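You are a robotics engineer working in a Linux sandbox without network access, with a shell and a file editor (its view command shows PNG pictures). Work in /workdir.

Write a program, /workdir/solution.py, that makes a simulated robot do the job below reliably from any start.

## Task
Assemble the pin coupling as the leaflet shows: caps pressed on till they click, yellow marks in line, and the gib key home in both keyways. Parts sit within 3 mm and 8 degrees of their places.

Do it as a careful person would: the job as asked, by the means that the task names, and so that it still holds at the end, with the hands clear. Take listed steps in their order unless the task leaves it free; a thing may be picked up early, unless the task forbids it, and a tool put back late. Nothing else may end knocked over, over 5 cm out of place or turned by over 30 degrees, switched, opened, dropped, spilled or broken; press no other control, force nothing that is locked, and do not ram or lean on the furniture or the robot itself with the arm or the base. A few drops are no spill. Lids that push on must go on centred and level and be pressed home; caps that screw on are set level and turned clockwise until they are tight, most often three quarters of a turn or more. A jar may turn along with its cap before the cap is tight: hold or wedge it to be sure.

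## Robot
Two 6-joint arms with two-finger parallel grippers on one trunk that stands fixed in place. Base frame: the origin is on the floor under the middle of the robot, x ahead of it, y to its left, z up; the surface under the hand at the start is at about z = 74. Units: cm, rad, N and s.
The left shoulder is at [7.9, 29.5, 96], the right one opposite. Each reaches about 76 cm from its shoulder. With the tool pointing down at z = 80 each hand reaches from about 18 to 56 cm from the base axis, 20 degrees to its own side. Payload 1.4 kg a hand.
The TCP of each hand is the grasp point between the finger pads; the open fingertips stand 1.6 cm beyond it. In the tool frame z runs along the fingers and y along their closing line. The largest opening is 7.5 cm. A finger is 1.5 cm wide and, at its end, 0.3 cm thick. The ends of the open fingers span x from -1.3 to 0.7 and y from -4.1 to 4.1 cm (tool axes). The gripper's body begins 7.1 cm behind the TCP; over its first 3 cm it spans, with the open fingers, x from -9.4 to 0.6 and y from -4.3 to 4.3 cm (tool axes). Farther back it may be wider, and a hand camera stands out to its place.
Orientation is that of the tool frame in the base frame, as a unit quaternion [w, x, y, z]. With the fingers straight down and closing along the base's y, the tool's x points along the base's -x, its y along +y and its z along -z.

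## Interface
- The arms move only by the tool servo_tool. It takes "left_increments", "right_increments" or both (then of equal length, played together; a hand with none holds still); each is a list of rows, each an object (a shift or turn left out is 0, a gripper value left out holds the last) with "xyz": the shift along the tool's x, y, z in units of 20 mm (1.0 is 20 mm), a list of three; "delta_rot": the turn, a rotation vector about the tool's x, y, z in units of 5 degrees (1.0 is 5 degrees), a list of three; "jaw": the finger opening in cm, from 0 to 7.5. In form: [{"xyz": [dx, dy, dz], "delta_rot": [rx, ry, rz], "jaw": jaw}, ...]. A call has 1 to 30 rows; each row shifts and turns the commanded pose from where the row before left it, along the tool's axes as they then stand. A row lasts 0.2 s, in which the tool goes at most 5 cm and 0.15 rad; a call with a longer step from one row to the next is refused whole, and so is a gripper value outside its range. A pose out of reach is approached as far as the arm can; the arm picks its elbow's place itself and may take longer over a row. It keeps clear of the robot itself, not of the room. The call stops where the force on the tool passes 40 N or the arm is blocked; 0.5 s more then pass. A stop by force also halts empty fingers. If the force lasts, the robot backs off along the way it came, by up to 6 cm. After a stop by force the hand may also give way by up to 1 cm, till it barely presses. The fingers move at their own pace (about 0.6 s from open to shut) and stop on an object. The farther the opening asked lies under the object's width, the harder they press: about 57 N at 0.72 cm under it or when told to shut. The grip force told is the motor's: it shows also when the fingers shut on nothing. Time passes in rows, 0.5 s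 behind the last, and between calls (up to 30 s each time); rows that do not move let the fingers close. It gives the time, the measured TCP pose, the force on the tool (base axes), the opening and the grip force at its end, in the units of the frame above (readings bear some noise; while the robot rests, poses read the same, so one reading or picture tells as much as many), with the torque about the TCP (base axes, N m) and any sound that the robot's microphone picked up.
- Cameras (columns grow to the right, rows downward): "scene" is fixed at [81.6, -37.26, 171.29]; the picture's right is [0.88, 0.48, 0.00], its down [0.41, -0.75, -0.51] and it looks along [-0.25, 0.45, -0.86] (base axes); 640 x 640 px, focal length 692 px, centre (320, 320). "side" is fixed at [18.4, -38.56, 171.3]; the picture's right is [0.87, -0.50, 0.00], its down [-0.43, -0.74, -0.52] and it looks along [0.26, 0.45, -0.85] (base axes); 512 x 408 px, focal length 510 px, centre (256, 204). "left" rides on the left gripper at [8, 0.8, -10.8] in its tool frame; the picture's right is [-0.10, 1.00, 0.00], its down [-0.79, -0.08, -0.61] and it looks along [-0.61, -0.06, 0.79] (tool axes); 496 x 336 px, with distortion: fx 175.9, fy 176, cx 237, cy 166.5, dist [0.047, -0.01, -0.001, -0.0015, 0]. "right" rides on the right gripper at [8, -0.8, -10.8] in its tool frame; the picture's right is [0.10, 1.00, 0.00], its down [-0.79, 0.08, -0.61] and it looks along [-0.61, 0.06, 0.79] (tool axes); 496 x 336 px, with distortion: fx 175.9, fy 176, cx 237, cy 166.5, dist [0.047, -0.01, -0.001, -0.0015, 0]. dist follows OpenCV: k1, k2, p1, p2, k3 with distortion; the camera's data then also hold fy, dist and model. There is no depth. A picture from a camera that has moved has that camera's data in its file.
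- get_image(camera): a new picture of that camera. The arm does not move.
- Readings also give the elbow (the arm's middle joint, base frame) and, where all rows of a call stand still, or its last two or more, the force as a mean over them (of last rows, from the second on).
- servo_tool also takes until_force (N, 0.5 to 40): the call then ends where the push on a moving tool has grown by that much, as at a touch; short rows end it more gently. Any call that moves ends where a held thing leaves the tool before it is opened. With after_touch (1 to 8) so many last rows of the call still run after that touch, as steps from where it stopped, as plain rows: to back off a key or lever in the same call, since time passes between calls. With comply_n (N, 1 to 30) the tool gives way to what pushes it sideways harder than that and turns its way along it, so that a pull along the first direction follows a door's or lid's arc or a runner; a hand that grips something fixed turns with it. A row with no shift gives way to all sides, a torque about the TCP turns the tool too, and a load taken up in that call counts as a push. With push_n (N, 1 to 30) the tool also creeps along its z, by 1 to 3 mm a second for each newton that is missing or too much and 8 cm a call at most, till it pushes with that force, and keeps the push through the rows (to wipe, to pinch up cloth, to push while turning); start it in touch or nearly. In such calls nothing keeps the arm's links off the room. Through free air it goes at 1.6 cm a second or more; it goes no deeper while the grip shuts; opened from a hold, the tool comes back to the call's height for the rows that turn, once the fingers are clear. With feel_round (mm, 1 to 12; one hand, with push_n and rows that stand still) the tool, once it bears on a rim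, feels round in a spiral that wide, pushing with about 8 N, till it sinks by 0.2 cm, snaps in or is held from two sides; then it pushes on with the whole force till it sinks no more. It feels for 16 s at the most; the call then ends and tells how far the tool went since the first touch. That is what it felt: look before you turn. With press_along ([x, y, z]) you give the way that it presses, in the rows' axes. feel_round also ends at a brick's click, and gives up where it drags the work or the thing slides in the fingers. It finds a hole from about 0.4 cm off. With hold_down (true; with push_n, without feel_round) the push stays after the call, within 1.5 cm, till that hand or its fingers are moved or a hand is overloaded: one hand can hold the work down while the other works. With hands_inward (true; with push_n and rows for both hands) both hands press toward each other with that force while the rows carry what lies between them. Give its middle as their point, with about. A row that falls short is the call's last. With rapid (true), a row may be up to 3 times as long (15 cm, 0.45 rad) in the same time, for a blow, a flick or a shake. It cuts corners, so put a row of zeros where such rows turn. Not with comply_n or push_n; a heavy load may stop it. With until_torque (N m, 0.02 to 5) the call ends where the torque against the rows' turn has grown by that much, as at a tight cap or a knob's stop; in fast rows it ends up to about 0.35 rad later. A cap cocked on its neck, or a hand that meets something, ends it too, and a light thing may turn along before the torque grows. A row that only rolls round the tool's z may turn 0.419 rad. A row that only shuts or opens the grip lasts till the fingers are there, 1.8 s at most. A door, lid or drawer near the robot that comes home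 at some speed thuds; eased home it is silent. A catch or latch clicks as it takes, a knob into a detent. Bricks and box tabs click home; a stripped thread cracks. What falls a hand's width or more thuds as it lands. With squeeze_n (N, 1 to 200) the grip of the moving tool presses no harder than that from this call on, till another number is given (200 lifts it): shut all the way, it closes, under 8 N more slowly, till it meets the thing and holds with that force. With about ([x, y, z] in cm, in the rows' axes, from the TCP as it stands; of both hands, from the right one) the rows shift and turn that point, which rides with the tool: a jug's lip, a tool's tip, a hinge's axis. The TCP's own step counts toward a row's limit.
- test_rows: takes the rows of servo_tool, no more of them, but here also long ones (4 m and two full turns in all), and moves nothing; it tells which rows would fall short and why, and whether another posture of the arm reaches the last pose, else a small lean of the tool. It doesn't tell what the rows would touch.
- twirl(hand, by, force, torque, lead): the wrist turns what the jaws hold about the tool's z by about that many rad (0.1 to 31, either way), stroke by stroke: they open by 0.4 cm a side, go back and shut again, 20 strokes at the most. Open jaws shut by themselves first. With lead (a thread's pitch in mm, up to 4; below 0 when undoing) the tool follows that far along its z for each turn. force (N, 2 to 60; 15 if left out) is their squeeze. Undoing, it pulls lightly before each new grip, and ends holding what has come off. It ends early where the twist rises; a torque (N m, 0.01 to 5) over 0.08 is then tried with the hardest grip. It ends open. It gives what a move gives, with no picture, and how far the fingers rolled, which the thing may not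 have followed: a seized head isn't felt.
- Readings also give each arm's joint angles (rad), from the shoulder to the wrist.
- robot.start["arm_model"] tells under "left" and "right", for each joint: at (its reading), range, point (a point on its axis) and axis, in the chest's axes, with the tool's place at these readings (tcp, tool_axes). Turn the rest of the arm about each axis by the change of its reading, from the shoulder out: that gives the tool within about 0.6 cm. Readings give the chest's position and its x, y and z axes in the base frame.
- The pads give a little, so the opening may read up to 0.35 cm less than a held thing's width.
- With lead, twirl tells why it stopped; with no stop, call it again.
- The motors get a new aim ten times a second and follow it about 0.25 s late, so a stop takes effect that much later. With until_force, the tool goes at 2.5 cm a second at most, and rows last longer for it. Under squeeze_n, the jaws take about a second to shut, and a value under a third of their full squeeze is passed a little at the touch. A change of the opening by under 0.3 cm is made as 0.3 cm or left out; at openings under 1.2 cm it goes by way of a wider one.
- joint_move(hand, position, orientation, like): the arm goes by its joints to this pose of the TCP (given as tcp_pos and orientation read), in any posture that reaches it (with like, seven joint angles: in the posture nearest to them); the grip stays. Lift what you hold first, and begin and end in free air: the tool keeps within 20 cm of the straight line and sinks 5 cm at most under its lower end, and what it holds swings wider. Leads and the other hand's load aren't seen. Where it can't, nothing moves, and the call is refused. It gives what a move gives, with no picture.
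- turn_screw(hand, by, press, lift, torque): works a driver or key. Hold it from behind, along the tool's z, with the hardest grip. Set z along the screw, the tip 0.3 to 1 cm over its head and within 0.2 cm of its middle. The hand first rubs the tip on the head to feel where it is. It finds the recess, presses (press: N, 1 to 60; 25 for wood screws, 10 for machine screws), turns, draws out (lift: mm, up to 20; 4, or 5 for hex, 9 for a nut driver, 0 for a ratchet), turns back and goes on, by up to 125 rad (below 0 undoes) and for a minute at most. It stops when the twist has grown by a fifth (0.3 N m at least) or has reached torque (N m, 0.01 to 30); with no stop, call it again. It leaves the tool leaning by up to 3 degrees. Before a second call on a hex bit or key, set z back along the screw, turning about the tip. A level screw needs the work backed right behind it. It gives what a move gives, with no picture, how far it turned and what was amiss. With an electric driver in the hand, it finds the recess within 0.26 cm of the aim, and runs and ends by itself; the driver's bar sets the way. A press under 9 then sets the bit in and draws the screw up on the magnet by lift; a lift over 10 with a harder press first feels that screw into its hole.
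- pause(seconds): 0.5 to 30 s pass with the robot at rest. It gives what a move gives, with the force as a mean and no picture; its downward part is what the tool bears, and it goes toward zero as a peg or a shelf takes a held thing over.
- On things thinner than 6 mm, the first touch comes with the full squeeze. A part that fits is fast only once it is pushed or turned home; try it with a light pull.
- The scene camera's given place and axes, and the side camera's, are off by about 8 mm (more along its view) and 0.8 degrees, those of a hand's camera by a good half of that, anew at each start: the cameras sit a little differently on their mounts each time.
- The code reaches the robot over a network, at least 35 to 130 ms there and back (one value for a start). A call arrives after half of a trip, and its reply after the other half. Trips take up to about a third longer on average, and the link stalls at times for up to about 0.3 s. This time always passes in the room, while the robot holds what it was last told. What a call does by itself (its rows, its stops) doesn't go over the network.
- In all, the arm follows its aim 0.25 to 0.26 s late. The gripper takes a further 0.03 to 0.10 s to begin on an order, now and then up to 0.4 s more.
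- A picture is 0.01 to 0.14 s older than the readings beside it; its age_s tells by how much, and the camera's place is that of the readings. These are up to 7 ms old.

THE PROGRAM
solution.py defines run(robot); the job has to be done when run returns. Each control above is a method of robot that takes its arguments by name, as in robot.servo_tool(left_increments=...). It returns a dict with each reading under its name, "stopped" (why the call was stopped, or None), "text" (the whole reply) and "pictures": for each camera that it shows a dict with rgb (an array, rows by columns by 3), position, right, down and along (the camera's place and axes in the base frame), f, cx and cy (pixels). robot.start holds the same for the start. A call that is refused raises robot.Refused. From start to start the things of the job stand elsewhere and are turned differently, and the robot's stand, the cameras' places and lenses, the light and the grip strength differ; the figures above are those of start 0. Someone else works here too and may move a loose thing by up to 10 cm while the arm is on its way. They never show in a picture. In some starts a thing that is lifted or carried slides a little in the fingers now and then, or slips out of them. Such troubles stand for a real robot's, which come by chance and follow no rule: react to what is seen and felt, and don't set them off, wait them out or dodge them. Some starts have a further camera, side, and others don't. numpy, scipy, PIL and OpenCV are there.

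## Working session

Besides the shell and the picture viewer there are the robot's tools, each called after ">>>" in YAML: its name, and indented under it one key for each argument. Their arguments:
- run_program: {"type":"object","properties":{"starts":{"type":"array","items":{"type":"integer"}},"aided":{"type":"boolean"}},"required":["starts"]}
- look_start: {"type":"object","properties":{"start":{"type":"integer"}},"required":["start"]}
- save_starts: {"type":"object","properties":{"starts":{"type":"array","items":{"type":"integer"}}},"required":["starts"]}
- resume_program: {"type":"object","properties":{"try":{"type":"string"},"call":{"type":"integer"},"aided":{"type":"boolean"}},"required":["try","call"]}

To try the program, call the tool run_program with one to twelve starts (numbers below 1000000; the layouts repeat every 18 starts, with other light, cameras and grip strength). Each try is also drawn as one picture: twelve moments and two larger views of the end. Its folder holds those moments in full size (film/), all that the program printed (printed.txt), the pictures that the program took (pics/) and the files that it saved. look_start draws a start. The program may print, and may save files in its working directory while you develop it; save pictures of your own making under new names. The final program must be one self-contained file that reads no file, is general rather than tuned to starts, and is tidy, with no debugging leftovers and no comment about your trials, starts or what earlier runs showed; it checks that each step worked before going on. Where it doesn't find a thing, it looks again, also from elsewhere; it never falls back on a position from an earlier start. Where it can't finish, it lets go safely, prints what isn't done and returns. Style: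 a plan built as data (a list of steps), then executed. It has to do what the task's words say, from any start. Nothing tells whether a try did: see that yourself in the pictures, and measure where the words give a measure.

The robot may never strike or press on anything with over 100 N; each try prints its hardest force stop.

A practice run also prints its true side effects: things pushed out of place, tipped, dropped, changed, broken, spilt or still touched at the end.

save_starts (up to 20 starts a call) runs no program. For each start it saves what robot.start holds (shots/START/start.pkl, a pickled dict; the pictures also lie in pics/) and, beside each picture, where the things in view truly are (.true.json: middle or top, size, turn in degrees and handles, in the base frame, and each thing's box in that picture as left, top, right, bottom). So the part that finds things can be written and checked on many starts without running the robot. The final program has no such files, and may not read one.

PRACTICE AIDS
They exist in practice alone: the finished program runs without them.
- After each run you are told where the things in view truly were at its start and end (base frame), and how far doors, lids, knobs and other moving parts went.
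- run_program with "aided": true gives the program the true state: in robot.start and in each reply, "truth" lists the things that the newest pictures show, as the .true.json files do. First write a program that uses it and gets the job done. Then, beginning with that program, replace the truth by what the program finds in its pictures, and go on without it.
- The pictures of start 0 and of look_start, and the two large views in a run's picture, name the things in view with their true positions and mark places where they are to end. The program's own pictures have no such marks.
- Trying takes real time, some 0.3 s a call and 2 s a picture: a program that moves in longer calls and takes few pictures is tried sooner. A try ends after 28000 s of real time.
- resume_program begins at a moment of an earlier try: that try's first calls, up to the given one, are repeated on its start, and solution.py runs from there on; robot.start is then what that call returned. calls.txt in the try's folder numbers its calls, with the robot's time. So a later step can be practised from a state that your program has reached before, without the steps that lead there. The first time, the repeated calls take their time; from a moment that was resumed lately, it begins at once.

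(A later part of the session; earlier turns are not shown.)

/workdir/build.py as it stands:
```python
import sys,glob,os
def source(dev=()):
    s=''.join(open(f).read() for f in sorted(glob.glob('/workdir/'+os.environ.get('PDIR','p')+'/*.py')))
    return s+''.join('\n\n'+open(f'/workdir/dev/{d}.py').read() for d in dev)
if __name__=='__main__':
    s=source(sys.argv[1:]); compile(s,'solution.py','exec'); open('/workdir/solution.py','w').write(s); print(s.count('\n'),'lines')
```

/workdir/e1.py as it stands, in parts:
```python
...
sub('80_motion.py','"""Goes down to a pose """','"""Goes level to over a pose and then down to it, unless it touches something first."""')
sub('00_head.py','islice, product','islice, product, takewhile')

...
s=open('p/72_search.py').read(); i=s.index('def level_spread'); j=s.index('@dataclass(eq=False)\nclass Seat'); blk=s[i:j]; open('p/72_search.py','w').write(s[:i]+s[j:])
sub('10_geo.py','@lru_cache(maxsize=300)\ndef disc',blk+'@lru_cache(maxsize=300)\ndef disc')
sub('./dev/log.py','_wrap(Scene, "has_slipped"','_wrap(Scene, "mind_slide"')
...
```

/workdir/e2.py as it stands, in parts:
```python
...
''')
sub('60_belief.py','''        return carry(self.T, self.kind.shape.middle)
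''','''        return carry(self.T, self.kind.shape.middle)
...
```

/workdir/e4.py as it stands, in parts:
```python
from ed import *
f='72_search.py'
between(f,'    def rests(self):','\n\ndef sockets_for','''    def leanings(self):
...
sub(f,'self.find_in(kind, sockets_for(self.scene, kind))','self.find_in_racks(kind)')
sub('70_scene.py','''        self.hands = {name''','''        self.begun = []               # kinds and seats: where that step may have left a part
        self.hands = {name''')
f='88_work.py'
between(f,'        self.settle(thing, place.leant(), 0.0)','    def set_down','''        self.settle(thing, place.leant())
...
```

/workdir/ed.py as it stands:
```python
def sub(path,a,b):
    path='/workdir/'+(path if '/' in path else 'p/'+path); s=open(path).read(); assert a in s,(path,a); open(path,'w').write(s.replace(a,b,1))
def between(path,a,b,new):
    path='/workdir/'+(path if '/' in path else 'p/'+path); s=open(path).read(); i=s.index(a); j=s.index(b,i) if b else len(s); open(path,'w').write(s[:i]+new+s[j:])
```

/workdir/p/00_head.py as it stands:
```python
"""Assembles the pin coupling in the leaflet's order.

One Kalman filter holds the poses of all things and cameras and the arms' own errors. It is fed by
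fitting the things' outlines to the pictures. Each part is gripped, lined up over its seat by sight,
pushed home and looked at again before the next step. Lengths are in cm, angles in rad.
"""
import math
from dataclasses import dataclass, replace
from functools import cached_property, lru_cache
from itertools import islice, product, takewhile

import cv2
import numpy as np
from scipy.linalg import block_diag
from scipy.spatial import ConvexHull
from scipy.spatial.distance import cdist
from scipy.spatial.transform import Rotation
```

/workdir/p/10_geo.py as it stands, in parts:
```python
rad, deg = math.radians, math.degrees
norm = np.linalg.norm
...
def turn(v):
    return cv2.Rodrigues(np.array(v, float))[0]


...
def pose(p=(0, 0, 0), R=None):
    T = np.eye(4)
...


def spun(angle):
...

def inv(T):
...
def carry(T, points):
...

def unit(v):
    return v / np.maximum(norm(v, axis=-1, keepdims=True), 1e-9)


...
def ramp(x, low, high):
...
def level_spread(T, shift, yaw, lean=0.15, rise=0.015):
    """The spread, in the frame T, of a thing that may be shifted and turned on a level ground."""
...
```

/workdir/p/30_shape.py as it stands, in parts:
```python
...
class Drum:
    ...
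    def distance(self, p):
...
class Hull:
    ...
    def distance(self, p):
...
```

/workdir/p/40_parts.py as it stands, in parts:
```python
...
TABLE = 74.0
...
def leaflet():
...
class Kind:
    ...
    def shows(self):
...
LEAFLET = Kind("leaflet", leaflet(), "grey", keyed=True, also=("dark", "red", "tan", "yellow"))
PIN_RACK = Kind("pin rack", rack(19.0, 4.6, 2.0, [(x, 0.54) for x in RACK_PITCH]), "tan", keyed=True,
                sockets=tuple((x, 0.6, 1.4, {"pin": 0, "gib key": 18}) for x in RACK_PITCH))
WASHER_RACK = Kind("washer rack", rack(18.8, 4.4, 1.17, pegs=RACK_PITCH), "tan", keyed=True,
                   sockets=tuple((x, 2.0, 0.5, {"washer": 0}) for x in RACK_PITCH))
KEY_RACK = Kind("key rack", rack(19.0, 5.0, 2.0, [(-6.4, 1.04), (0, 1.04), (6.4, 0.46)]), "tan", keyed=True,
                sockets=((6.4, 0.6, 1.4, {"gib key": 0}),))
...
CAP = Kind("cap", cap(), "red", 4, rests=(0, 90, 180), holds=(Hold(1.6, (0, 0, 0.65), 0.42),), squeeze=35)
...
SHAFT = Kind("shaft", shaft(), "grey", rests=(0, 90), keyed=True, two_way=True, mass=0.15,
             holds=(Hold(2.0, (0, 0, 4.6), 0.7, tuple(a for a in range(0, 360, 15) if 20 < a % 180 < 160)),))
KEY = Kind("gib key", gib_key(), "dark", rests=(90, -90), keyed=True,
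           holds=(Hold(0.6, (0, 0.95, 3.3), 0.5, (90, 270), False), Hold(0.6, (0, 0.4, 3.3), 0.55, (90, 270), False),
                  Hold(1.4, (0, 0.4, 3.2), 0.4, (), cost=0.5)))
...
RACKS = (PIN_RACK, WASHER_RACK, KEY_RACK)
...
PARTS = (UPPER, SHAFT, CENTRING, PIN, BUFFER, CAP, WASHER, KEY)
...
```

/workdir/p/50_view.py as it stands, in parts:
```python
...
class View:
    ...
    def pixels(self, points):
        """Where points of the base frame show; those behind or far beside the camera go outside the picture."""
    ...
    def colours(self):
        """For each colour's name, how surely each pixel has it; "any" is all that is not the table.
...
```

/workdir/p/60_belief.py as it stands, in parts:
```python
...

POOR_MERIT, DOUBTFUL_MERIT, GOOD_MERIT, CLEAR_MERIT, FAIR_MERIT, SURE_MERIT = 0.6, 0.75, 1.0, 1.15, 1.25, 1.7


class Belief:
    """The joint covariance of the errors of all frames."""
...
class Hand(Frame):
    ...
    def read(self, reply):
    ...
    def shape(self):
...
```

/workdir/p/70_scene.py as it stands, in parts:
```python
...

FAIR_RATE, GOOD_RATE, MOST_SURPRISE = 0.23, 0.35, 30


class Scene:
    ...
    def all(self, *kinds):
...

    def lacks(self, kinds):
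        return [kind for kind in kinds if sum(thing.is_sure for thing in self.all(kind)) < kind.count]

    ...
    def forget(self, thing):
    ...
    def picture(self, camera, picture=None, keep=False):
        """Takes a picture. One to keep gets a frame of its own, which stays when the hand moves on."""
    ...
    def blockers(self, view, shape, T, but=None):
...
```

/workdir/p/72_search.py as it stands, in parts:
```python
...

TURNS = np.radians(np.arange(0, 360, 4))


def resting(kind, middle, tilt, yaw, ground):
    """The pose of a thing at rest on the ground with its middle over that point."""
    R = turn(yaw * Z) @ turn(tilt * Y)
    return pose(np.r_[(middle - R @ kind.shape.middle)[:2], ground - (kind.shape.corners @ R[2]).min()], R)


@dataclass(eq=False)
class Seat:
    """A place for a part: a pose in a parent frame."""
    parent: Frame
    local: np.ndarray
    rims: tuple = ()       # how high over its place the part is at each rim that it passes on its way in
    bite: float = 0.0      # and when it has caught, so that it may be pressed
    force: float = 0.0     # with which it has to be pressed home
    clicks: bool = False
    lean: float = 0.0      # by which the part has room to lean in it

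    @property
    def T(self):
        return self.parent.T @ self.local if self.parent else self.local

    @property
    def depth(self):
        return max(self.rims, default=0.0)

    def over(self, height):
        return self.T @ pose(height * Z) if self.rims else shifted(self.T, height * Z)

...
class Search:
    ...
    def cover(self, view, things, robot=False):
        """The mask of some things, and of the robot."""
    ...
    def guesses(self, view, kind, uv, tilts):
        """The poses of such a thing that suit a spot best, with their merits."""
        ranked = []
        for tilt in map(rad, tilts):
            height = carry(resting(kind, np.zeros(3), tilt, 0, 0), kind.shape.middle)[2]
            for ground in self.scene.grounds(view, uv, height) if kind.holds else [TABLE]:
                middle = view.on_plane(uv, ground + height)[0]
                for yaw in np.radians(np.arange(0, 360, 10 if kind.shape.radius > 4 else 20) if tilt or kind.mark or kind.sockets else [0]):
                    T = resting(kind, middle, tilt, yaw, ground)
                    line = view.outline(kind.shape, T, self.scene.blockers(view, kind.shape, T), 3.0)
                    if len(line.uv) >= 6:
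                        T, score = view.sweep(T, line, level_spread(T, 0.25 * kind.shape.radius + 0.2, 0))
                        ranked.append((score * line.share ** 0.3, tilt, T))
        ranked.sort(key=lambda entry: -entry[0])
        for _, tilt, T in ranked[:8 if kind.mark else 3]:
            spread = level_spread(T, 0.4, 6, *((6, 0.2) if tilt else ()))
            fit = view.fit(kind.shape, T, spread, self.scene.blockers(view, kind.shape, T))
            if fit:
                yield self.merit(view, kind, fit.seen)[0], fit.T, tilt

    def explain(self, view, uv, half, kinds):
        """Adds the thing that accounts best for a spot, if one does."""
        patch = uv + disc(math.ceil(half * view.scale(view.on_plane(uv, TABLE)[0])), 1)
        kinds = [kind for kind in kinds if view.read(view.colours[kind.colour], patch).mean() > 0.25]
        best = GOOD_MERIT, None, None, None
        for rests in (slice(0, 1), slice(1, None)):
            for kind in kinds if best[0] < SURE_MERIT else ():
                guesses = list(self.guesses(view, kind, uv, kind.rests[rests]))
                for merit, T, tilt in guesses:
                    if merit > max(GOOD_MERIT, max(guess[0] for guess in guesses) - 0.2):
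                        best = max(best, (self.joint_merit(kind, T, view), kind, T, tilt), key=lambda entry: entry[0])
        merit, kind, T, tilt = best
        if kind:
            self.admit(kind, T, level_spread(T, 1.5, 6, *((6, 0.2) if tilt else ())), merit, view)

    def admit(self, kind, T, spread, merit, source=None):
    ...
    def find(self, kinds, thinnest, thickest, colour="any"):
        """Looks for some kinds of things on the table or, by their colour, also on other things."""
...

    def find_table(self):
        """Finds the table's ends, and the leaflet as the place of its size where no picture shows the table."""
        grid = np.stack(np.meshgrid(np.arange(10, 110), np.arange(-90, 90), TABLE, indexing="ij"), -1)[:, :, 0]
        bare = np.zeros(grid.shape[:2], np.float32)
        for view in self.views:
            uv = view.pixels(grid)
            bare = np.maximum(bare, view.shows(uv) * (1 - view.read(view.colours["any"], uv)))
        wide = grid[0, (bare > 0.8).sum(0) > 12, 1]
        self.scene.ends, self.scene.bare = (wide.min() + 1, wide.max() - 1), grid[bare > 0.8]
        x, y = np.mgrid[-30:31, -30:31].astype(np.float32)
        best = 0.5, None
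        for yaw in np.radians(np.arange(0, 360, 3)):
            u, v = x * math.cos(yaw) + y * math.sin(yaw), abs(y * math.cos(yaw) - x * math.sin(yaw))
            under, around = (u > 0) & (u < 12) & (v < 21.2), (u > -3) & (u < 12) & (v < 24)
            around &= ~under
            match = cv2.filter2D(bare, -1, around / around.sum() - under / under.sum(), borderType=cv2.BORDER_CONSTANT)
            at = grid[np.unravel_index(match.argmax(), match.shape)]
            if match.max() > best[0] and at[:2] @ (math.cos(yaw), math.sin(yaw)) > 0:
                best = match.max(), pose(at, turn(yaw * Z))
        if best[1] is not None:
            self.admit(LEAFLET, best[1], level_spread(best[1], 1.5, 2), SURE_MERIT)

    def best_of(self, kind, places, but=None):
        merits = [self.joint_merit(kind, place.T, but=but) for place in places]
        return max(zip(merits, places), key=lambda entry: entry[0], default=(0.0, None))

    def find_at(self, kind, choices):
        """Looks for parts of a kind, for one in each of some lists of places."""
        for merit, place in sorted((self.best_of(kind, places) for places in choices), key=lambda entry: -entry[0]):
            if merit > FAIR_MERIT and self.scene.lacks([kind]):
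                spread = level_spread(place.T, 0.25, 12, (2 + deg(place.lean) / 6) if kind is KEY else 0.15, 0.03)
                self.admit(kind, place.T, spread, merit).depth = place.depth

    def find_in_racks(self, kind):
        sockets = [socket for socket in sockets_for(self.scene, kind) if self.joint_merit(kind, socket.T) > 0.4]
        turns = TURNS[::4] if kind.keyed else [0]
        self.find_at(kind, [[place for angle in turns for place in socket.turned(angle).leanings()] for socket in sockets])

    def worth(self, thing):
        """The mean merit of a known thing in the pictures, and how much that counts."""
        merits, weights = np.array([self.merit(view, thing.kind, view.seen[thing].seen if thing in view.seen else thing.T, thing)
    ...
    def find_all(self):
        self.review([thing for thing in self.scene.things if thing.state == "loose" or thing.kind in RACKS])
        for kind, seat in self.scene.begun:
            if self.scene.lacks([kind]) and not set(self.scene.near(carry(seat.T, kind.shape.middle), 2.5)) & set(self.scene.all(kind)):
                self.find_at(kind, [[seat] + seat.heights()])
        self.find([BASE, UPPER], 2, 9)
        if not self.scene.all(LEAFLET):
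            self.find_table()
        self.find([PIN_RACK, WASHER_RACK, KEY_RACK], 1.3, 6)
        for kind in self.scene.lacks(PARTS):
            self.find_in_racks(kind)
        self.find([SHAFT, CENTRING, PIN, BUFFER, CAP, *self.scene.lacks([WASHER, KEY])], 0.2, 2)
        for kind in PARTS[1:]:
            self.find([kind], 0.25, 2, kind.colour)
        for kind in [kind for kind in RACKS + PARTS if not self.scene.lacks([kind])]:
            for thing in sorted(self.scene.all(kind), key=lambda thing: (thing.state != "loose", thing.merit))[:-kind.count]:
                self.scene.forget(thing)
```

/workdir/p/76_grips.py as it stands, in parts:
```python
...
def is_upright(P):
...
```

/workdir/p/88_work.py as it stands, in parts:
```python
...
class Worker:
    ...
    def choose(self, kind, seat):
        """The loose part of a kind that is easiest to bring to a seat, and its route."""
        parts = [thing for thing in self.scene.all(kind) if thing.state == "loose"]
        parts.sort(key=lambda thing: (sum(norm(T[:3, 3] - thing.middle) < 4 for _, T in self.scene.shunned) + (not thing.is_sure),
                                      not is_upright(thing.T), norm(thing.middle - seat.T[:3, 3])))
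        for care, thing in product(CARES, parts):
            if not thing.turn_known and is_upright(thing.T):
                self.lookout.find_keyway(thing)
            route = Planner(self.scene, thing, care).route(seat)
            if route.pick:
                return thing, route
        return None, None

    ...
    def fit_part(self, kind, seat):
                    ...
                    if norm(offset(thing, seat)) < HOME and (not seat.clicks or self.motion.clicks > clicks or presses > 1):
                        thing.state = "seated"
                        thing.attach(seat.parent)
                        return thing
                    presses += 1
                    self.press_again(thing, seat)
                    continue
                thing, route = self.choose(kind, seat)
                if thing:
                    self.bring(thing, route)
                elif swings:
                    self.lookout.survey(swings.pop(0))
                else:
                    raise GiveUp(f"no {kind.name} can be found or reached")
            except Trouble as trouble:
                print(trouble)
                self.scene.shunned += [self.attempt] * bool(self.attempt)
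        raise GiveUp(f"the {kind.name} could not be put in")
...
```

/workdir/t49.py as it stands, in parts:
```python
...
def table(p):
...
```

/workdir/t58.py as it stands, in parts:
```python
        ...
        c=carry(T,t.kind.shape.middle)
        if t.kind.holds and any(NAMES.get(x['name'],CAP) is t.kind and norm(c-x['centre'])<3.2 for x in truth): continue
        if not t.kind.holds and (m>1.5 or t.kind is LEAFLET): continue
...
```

View /workdir/v/a.png

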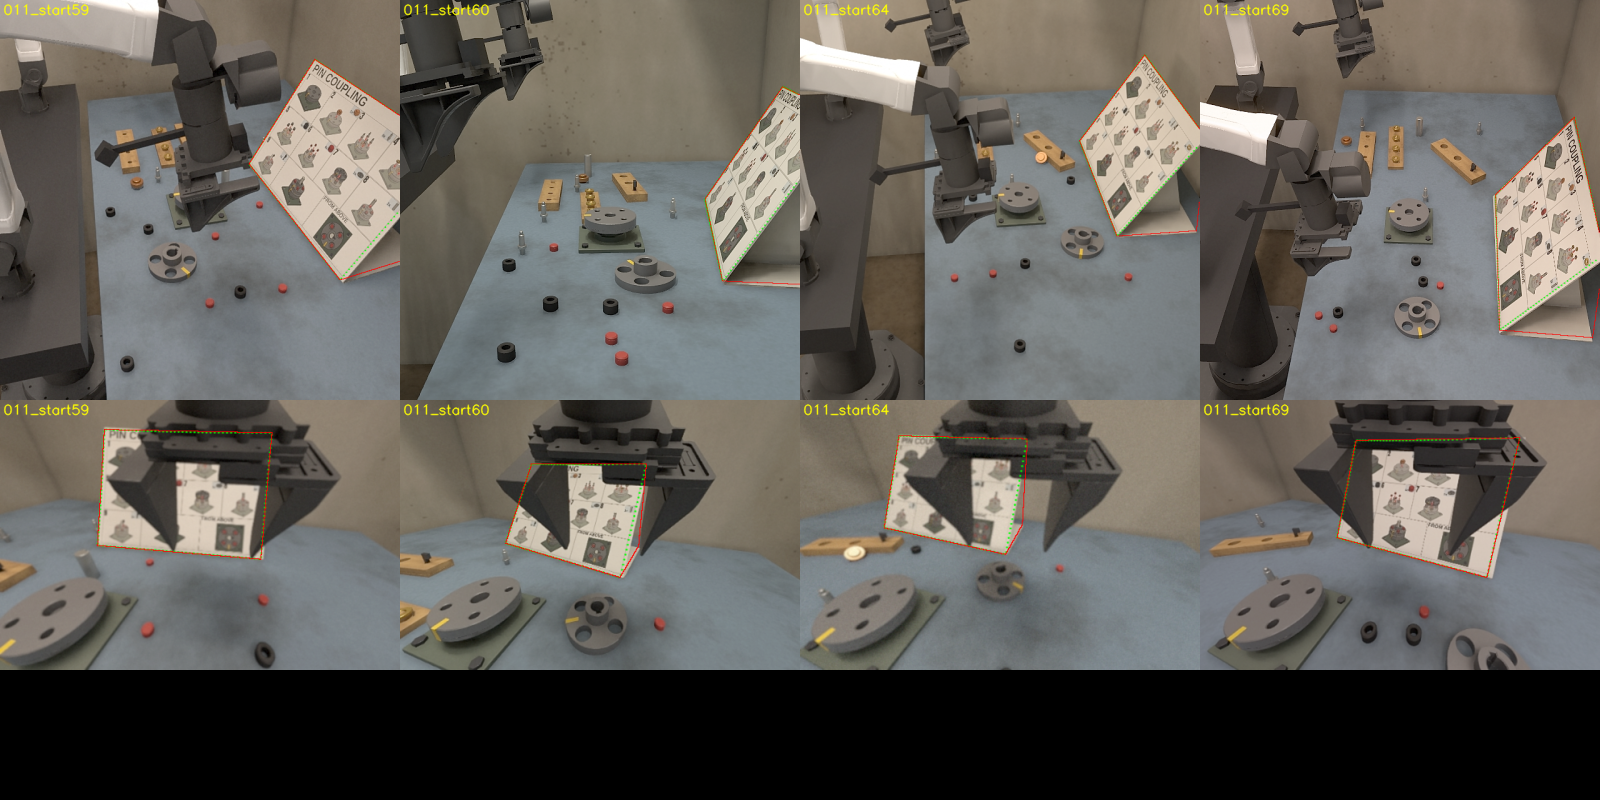

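```bash
cd /workdir; cat > e5.py <<'E'
from ed import *
f='72_search.py'
sub(f,'''TURNS = np.radians(np.arange(0, 360, 4))
''','''TURNS = np.radians(np.arange(0, 360, 4))
GRID = np.stack(np.meshgrid(np.arange(10, 110), np.arange(-90, 90), TABLE, indexing="ij"), -1)[:, :, 0]


def best_match(plan, inner, outer, yaws):
    """How well and where on a map of the GRID one box stands out from a larger one; each has a middle x and half sizes."""
    x, y = np.mgrid[-30:31, -30:31].astype(np.float32)
    found = []
    for yaw in np.radians(yaws):
        u, v = x * math.cos(yaw) + y * math.sin(yaw), y * math.cos(yaw) - x * math.sin(yaw)
        under, around = (ramp(length - abs(u - at), -0.5, 0.5) * ramp(width - abs(v), -0.5, 0.5) for at, length, width in (inner, outer))
        around -= under
        match = cv2.filter2D(plan, -1, under / under.sum() - around / around.sum(), borderType=cv2.BORDER_CONSTANT)
        found.append((match.max(), pose(GRID[np.unravel_index(match.argmax(), match.shape)], turn(yaw * Z))))
    return max(found, key=first)
''')
sub('10_geo.py','def unit(v):','def first(entry):\n    return entry[0]\n\n\ndef unit(v):')
s=open('p/'+f).read().replace('key=lambda entry: entry[0]','key=first').replace('key=lambda entry: -entry[0]','key=first, reverse=True'); open('p/'+f,'w').write(s)
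sub('00_head.py','islice, product','islice, permutations, product')
between(f,'    def find_table','    def best_of','''    def find_table(self):
        """Finds the table's ends, and the leaflet as the place of its size where no picture shows the table."""
        bare = np.zeros(GRID.shape[:2], np.float32)
        for view in self.views:
            uv = view.pixels(GRID)
            bare = np.maximum(bare, view.shows(uv) * (1 - view.read(view.colours["any"], uv)))
        wide = GRID[0, (bare > 0.8).sum(0) > 12, 1]
        self.scene.ends, self.scene.bare = (wide.min() + 1, wide.max() - 1), GRID[bare > 0.8]
        match, T = best_match(-bare, (6, 6, 21.2), (4.5, 7.5, 24), range(-99, 100, 3))
        if match > 0.5:
            self.admit(LEAFLET, T, level_spread(T, 1.5, 2), SURE_MERIT)

    def wood_map(self):
        """For each point of the GRID, how surely the pictures show unknown wood just over it, from -1 to 1."""
        votes, weights = 0.0, 1.0
        for view in self.views:
            uv = view.pixels(GRID + 1.1 * Z)
            free = view.shows(uv) * (1 - view.read(self.cover(view, self.scene.things, True), uv))
            weight = free * (view.f[0] / norm(GRID - view.eye, axis=-1)) ** 2
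            votes, weights = votes + weight * (2 * view.read(view.colours["tan"], uv) - 1), weights + weight
        return (votes / weights).astype(np.float32)

    def find_racks(self):
        """Finds where the missing racks stand, and then which is which."""
        kinds, places = self.scene.lacks(RACKS), []
        for rack in self.scene.all(*kinds):
            self.scene.forget(rack)
        plan = self.wood_map()
        for _ in kinds:
            match, T = best_match(plan, (0, 9.5, 2.4), (0, 12.5, 4.0), range(0, 180, 3))
            plan[(abs(carry(inv(T), GRID)[..., :2]) < (10.5, 3.2)).all(-1)] = 0
            places += [T] * bool(match > 0.6)
        fits = [{kind: max((self.fitted(kind, T @ V, 0.6, 3) for V in (pose(), spun(math.pi))), key=first) for kind in kinds}
                for T in places]
        order = max(permutations(kinds, len(places)), key=lambda order: sum(fit[kind][0] for fit, kind in zip(fits, order)))
        for fit, kind in zip(fits, order):
            merit, T, view = fit[kind]
            if merit > GOOD_MERIT:
                self.admit(kind, T, level_spread(T, 0.6, 2), merit, view)

    def fitted(self, kind, T, *spread):
        """The mean merit of a thing fitted near T in each picture, and its pose in the best picture with that picture."""
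        found = [(0.03, 0.0, T, None)]
        for view in self.views:
            fit = view.fit(kind.shape, T, level_spread(T, *spread), self.scene.blockers(view, kind.shape, T))
            if fit:
                merit, weight = self.merit(view, kind, fit.seen)
                found.append((weight, merit, fit.T, view))
        weights, merits = np.array([entry[:2] for entry in found]).T
        return merits @ weights / weights.sum(), *found[np.argmax(weights * merits)][2:]

''')
between(f,'    def find_at','    def find_in_racks','''    def find_at(self, kind, choices):
        """Looks for parts of a kind, for one in each of some lists of places."""
        for merit, place in sorted((self.best_of(kind, places) for places in choices), key=first, reverse=True):
            spread = (0.25, 12, 2 + deg(place.lean) / 6, 0.03) if kind is KEY else (0.25, 3, 0.15, 0.03)
            if merit > DOUBTFUL_MERIT and self.scene.lacks([kind]):
                merit, T, view = self.fitted(kind, place.T, *spread)
                if merit > CLEAR_MERIT:
                    self.admit(kind, T, level_spread(T, *spread), merit, view).depth = place.depth

''')
sub(f,'        self.find([PIN_RACK, WASHER_RACK, KEY_RACK], 1.3, 6)\n','        self.find_racks()\n')
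sub(f,'if tilt or kind.mark or kind.sockets else','if tilt or kind.keyed and kind is not SHAFT else')
sub(f,'if tilt or kind.keyed and kind is not SHAFT else','if tilt or kind.mark else')
between(f,'        for kind in [kind for kind in RACKS + PARTS if not',None,'')
sub(f,'''            if fit:
                yield self.merit''','''            if fit and self.scene.has_room(kind, fit.T):
                yield self.merit''')
between('70_scene.py','    def lacks','    def add','''    def doubts(self, thing):
        """How many reasons there are not to count on a thing."""
        troubles = sum(norm(T[:3, 3] - thing.middle) < 3 for _, T in self.shunned) * (thing.state == "loose")
        return 0 if thing.state in ("held", "seated") else troubles + (thing.merit < FAIR_MERIT)

    def lacks(self, kinds):
        return [kind for kind in kinds if sum(not self.doubts(thing) for thing in self.all(kind)) < kind.count]

    def has_room(self, kind, T):
        """Whether such a thing at T would keep out of the known things, and a little away from the leaflet."""
        return all(thing.kind.shape.distance(carry(inv(thing.T) @ T, kind.shape.core)).min() > (1.2 if thing.kind is LEAFLET else -0.3)
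                   for thing in self.things)

''')
between('60_belief.py','''
    @property
    def is_sure''','\n\nDRIFT','')
sub('60_belief.py','POOR_MERIT, DOUBTFUL_MERIT, GOOD_MERIT, CLEAR_MERIT, FAIR_MERIT, SURE_MERIT = 0.6, 0.75, 1.0, 1.15, 1.25, 1.7\n\n\n','')
sub('70_scene.py','0.23, 0.35, 30\n','0.23, 0.35, 30\nPOOR_MERIT, DOUBTFUL_MERIT, GOOD_MERIT, CLEAR_MERIT, FAIR_MERIT, SURE_MERIT = 0.6, 0.75, 1.0, 1.15, 1.25, 1.7\n')
between('88_work.py','        parts.sort(','        for care, thing in','''        parts.sort(key=lambda thing: (self.scene.doubts(thing), not is_upright(thing.T), norm(thing.middle - seat.T[:3, 3])))
''')
sub('88_work.py','''                if thing:
                    self.bring''','''                if thing and (self.scene.doubts(thing) < 6 - len(swings) * 4 / 3):
                    self.bring''')
sub('88_work.py','if thing and (self.scene.doubts(thing) < 6 - len(swings) * 4 / 3):','if thing and (self.scene.doubts(thing) + len(swings) < 5 or not swings):')
sub('./t58.py',"        if t.kind.holds and any(","        if t.kind is CAP and len(S.all(CAP))==4: continue\n        if t.kind.holds and any(")
E
python3 e5.py; python3 build.py;  (python3 t57.py 011_start{54,55,57,58,59,60} > v/o1.txt 2>&1 &  python3 t57.py 011_start{61,62,64,66,68,69} > v/o2.txt 2>&1; wait); cat v/o1.txt v/o2.txt | cut -c1-330
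```

```text
2494 lines
011_start54 12 8 s worst 0.57 lack {} ['yaw gib key 17'] low []
011_start55 12 26 s worst 1.16 lack {} ['yaw gib key 8'] low [('gib key', 1.28), ('pin', 1.23), ('pin', 1.13)]
011_start57 12 9 s worst 0.21 lack {} ['yaw gib key 6'] low []
011_start58 12 33 s worst 0.67 lack {} [] low [('gib key', 1.15), ('pin', 1.01)]
011_start59 12 51 s worst 0.18 lack {'pin': 1, 'gib key': 1} ['no gib key', 'miss pin [20.45 20.83 76.2 ] tilt 0'] low [('washer', 1.26), ('pin', 1.17), ('pin', 1.15)]
011_start60 12 39 s worst 0.26 lack {'gib key': 1} ['no gib key'] low [('pin', 1.19)]
011_start61 12 10 s worst 0.44 lack {'pin': -1} ['tilt centring piece 29 vs 0', 'yaw gib key 26'] low []
011_start62 12 13 s worst 0.50 lack {} ['yaw gib key -19'] low []
011_start64 12 13 s worst 0.56 lack {'washer': -1} ['yaw gib key -6'] low [('washer', 1.16), ('washer', 1.15), ('washer', 1.02), ('washer', 1.02)]
011_start66 12 14 s worst 0.67 lack {'gib key': 1} ['tilt centring piece 0 vs 43', 'no gib key'] low []
011_start68 12 8 s worst 0.18 lack {} [] low []
011_start69 12 46 s worst 0.51 lack {} ['yaw gib key -15'] low [('washer', 1.3), ('gib key', 1.27), ('pin', 1.06)]
```

```bash
cd /workdir && wc -l p/*.py dev/*.py && cat t10.py && cat build.py
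```

```text
    18 p/00_head.py
   101 p/10_geo.py
    73 p/20_kin.py
   185 p/30_shape.py
   190 p/40_parts.py
   234 p/50_view.py
   214 p/60_belief.py
   143 p/70_scene.py
   315 p/72_search.py
   127 p/74_room.py
   220 p/76_grips.py
   150 p/80_motion.py
   155 p/84_lookout.py
   314 p/88_work.py
    55 p/90_plan.py
     8 dev/goon.py
    70 dev/log.py
    23 dev/rec.py
     1 dev/short.py
    23 dev/small.py
    12 dev/snap.py
    24 dev/survey.py
  2655 total
"blind dry run: planning and travel only"
exec(open('/workdir/t9.py').read().split("if __name__")[0])
import traceback,pickle
OFFLINE=True
V='-v' in sys.argv
class Dummy:
    class seen_t(dict):
        def __contains__(s,k): return True
        def __missing__(s,k): return Fit(k.T,k.T,0,0,1,0,False)
    def __init__(s): s.seen=Dummy.seen_t(); s.eye=np.zeros(3)
def dry(i):
    S=scene_of(i); rob=Fake(S.robot.start); S.robot=rob; rob.n=0; rob.clock=0; rob.pics=0
    st=rob.servo_tool; W=Worker.__new__(Worker); W.scene=S; W.motion=Motion(rob,S); W.lookout=Lookout(S,W.motion); rob.least=9
    def servo(**kw):
        n=[k for k in SIDES if k+'_increments' in kw][0]; h=S.hands[n]; assert 0<len(kw[n+'_increments'])<=30
        r=st(**kw); rob.n+=1; rob.clock=r['clock']; r['text']=''; r['stopped']=None; rob.last=r
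        if r[n+'_grip_width']==0: r[n+'_grip_width']=rob.r[n+'_grip_width']=rob.hold.width
        if 'push_n' in kw: r['heard']='snap'
        rob.least=min(rob.least,balls_gap(S.hands['left'].balls(),S.hands['right'].balls()))
        return r
    rob.servo_tool=servo
    def look(*a,**k): rob.pics+=1; return Dummy()
    S.look=look; Search.worth=lambda s,t:(2,1); Search.joint_merit=lambda *a,**k:0; Lookout.survey=lambda s,swing=0:None
    def grasp(t,stance): rob.hold=stance.grip.hold; Worker.grasp(W,t,stance)
    W.grasp=grasp
    def lower(hand,T,force,**k): return Motion.lower(W.motion,hand,shifted(T,Z) if hand.held else T,force,**k)
    W.motion.lower=lower
    W.lookout.find_keyway=lambda t:len(list(islice(W.lookout.circle(carry(t.T,(0,0,5.5))),3)))==3 or print('few views')
    DEV['robot']=rob
    base=S.all(BASE)[0]; done={'lower half':base}; t0=time.time(); bad=[]
    for step in PLAN:
        try: carry_out(W,step,done)
        except GiveUp as e:
            bad.append(f'{step.name}: {e}')
            for h in S.hands.values():
                if h.held: S.forget(h.held); h.held=None
            t=S.add(step.kind,pose(step.at),spread_of(.1,.1,.1,1,1,1),done[step.on]); t.state='seated'; done[step.name]=t
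    W.stand_down()
    print(i,'cpu',round(time.time()-t0),'sim',round(rob.clock),'calls',rob.n,'pics',rob.pics,'apart',round(rob.least,1),bad,flush=True)
DEV={}
if V: exec(open('/workdir/dev/log.py').read())
for i in sys.argv[1:]:
    if i[0]!='-': dry(int(i))
import sys,glob,os
def source(dev=()):
    s=''.join(open(f).read() for f in sorted(glob.glob('/workdir/'+os.environ.get('PDIR','p')+'/*.py')))
    return s+''.join('\n\n'+open(f'/workdir/dev/{d}.py').read() for d in dev)
if __name__=='__main__':
    s=source(sys.argv[1:]); compile(s,'solution.py','exec'); open('/workdir/solution.py','w').write(s); print(s.count('\n'),'lines')
```

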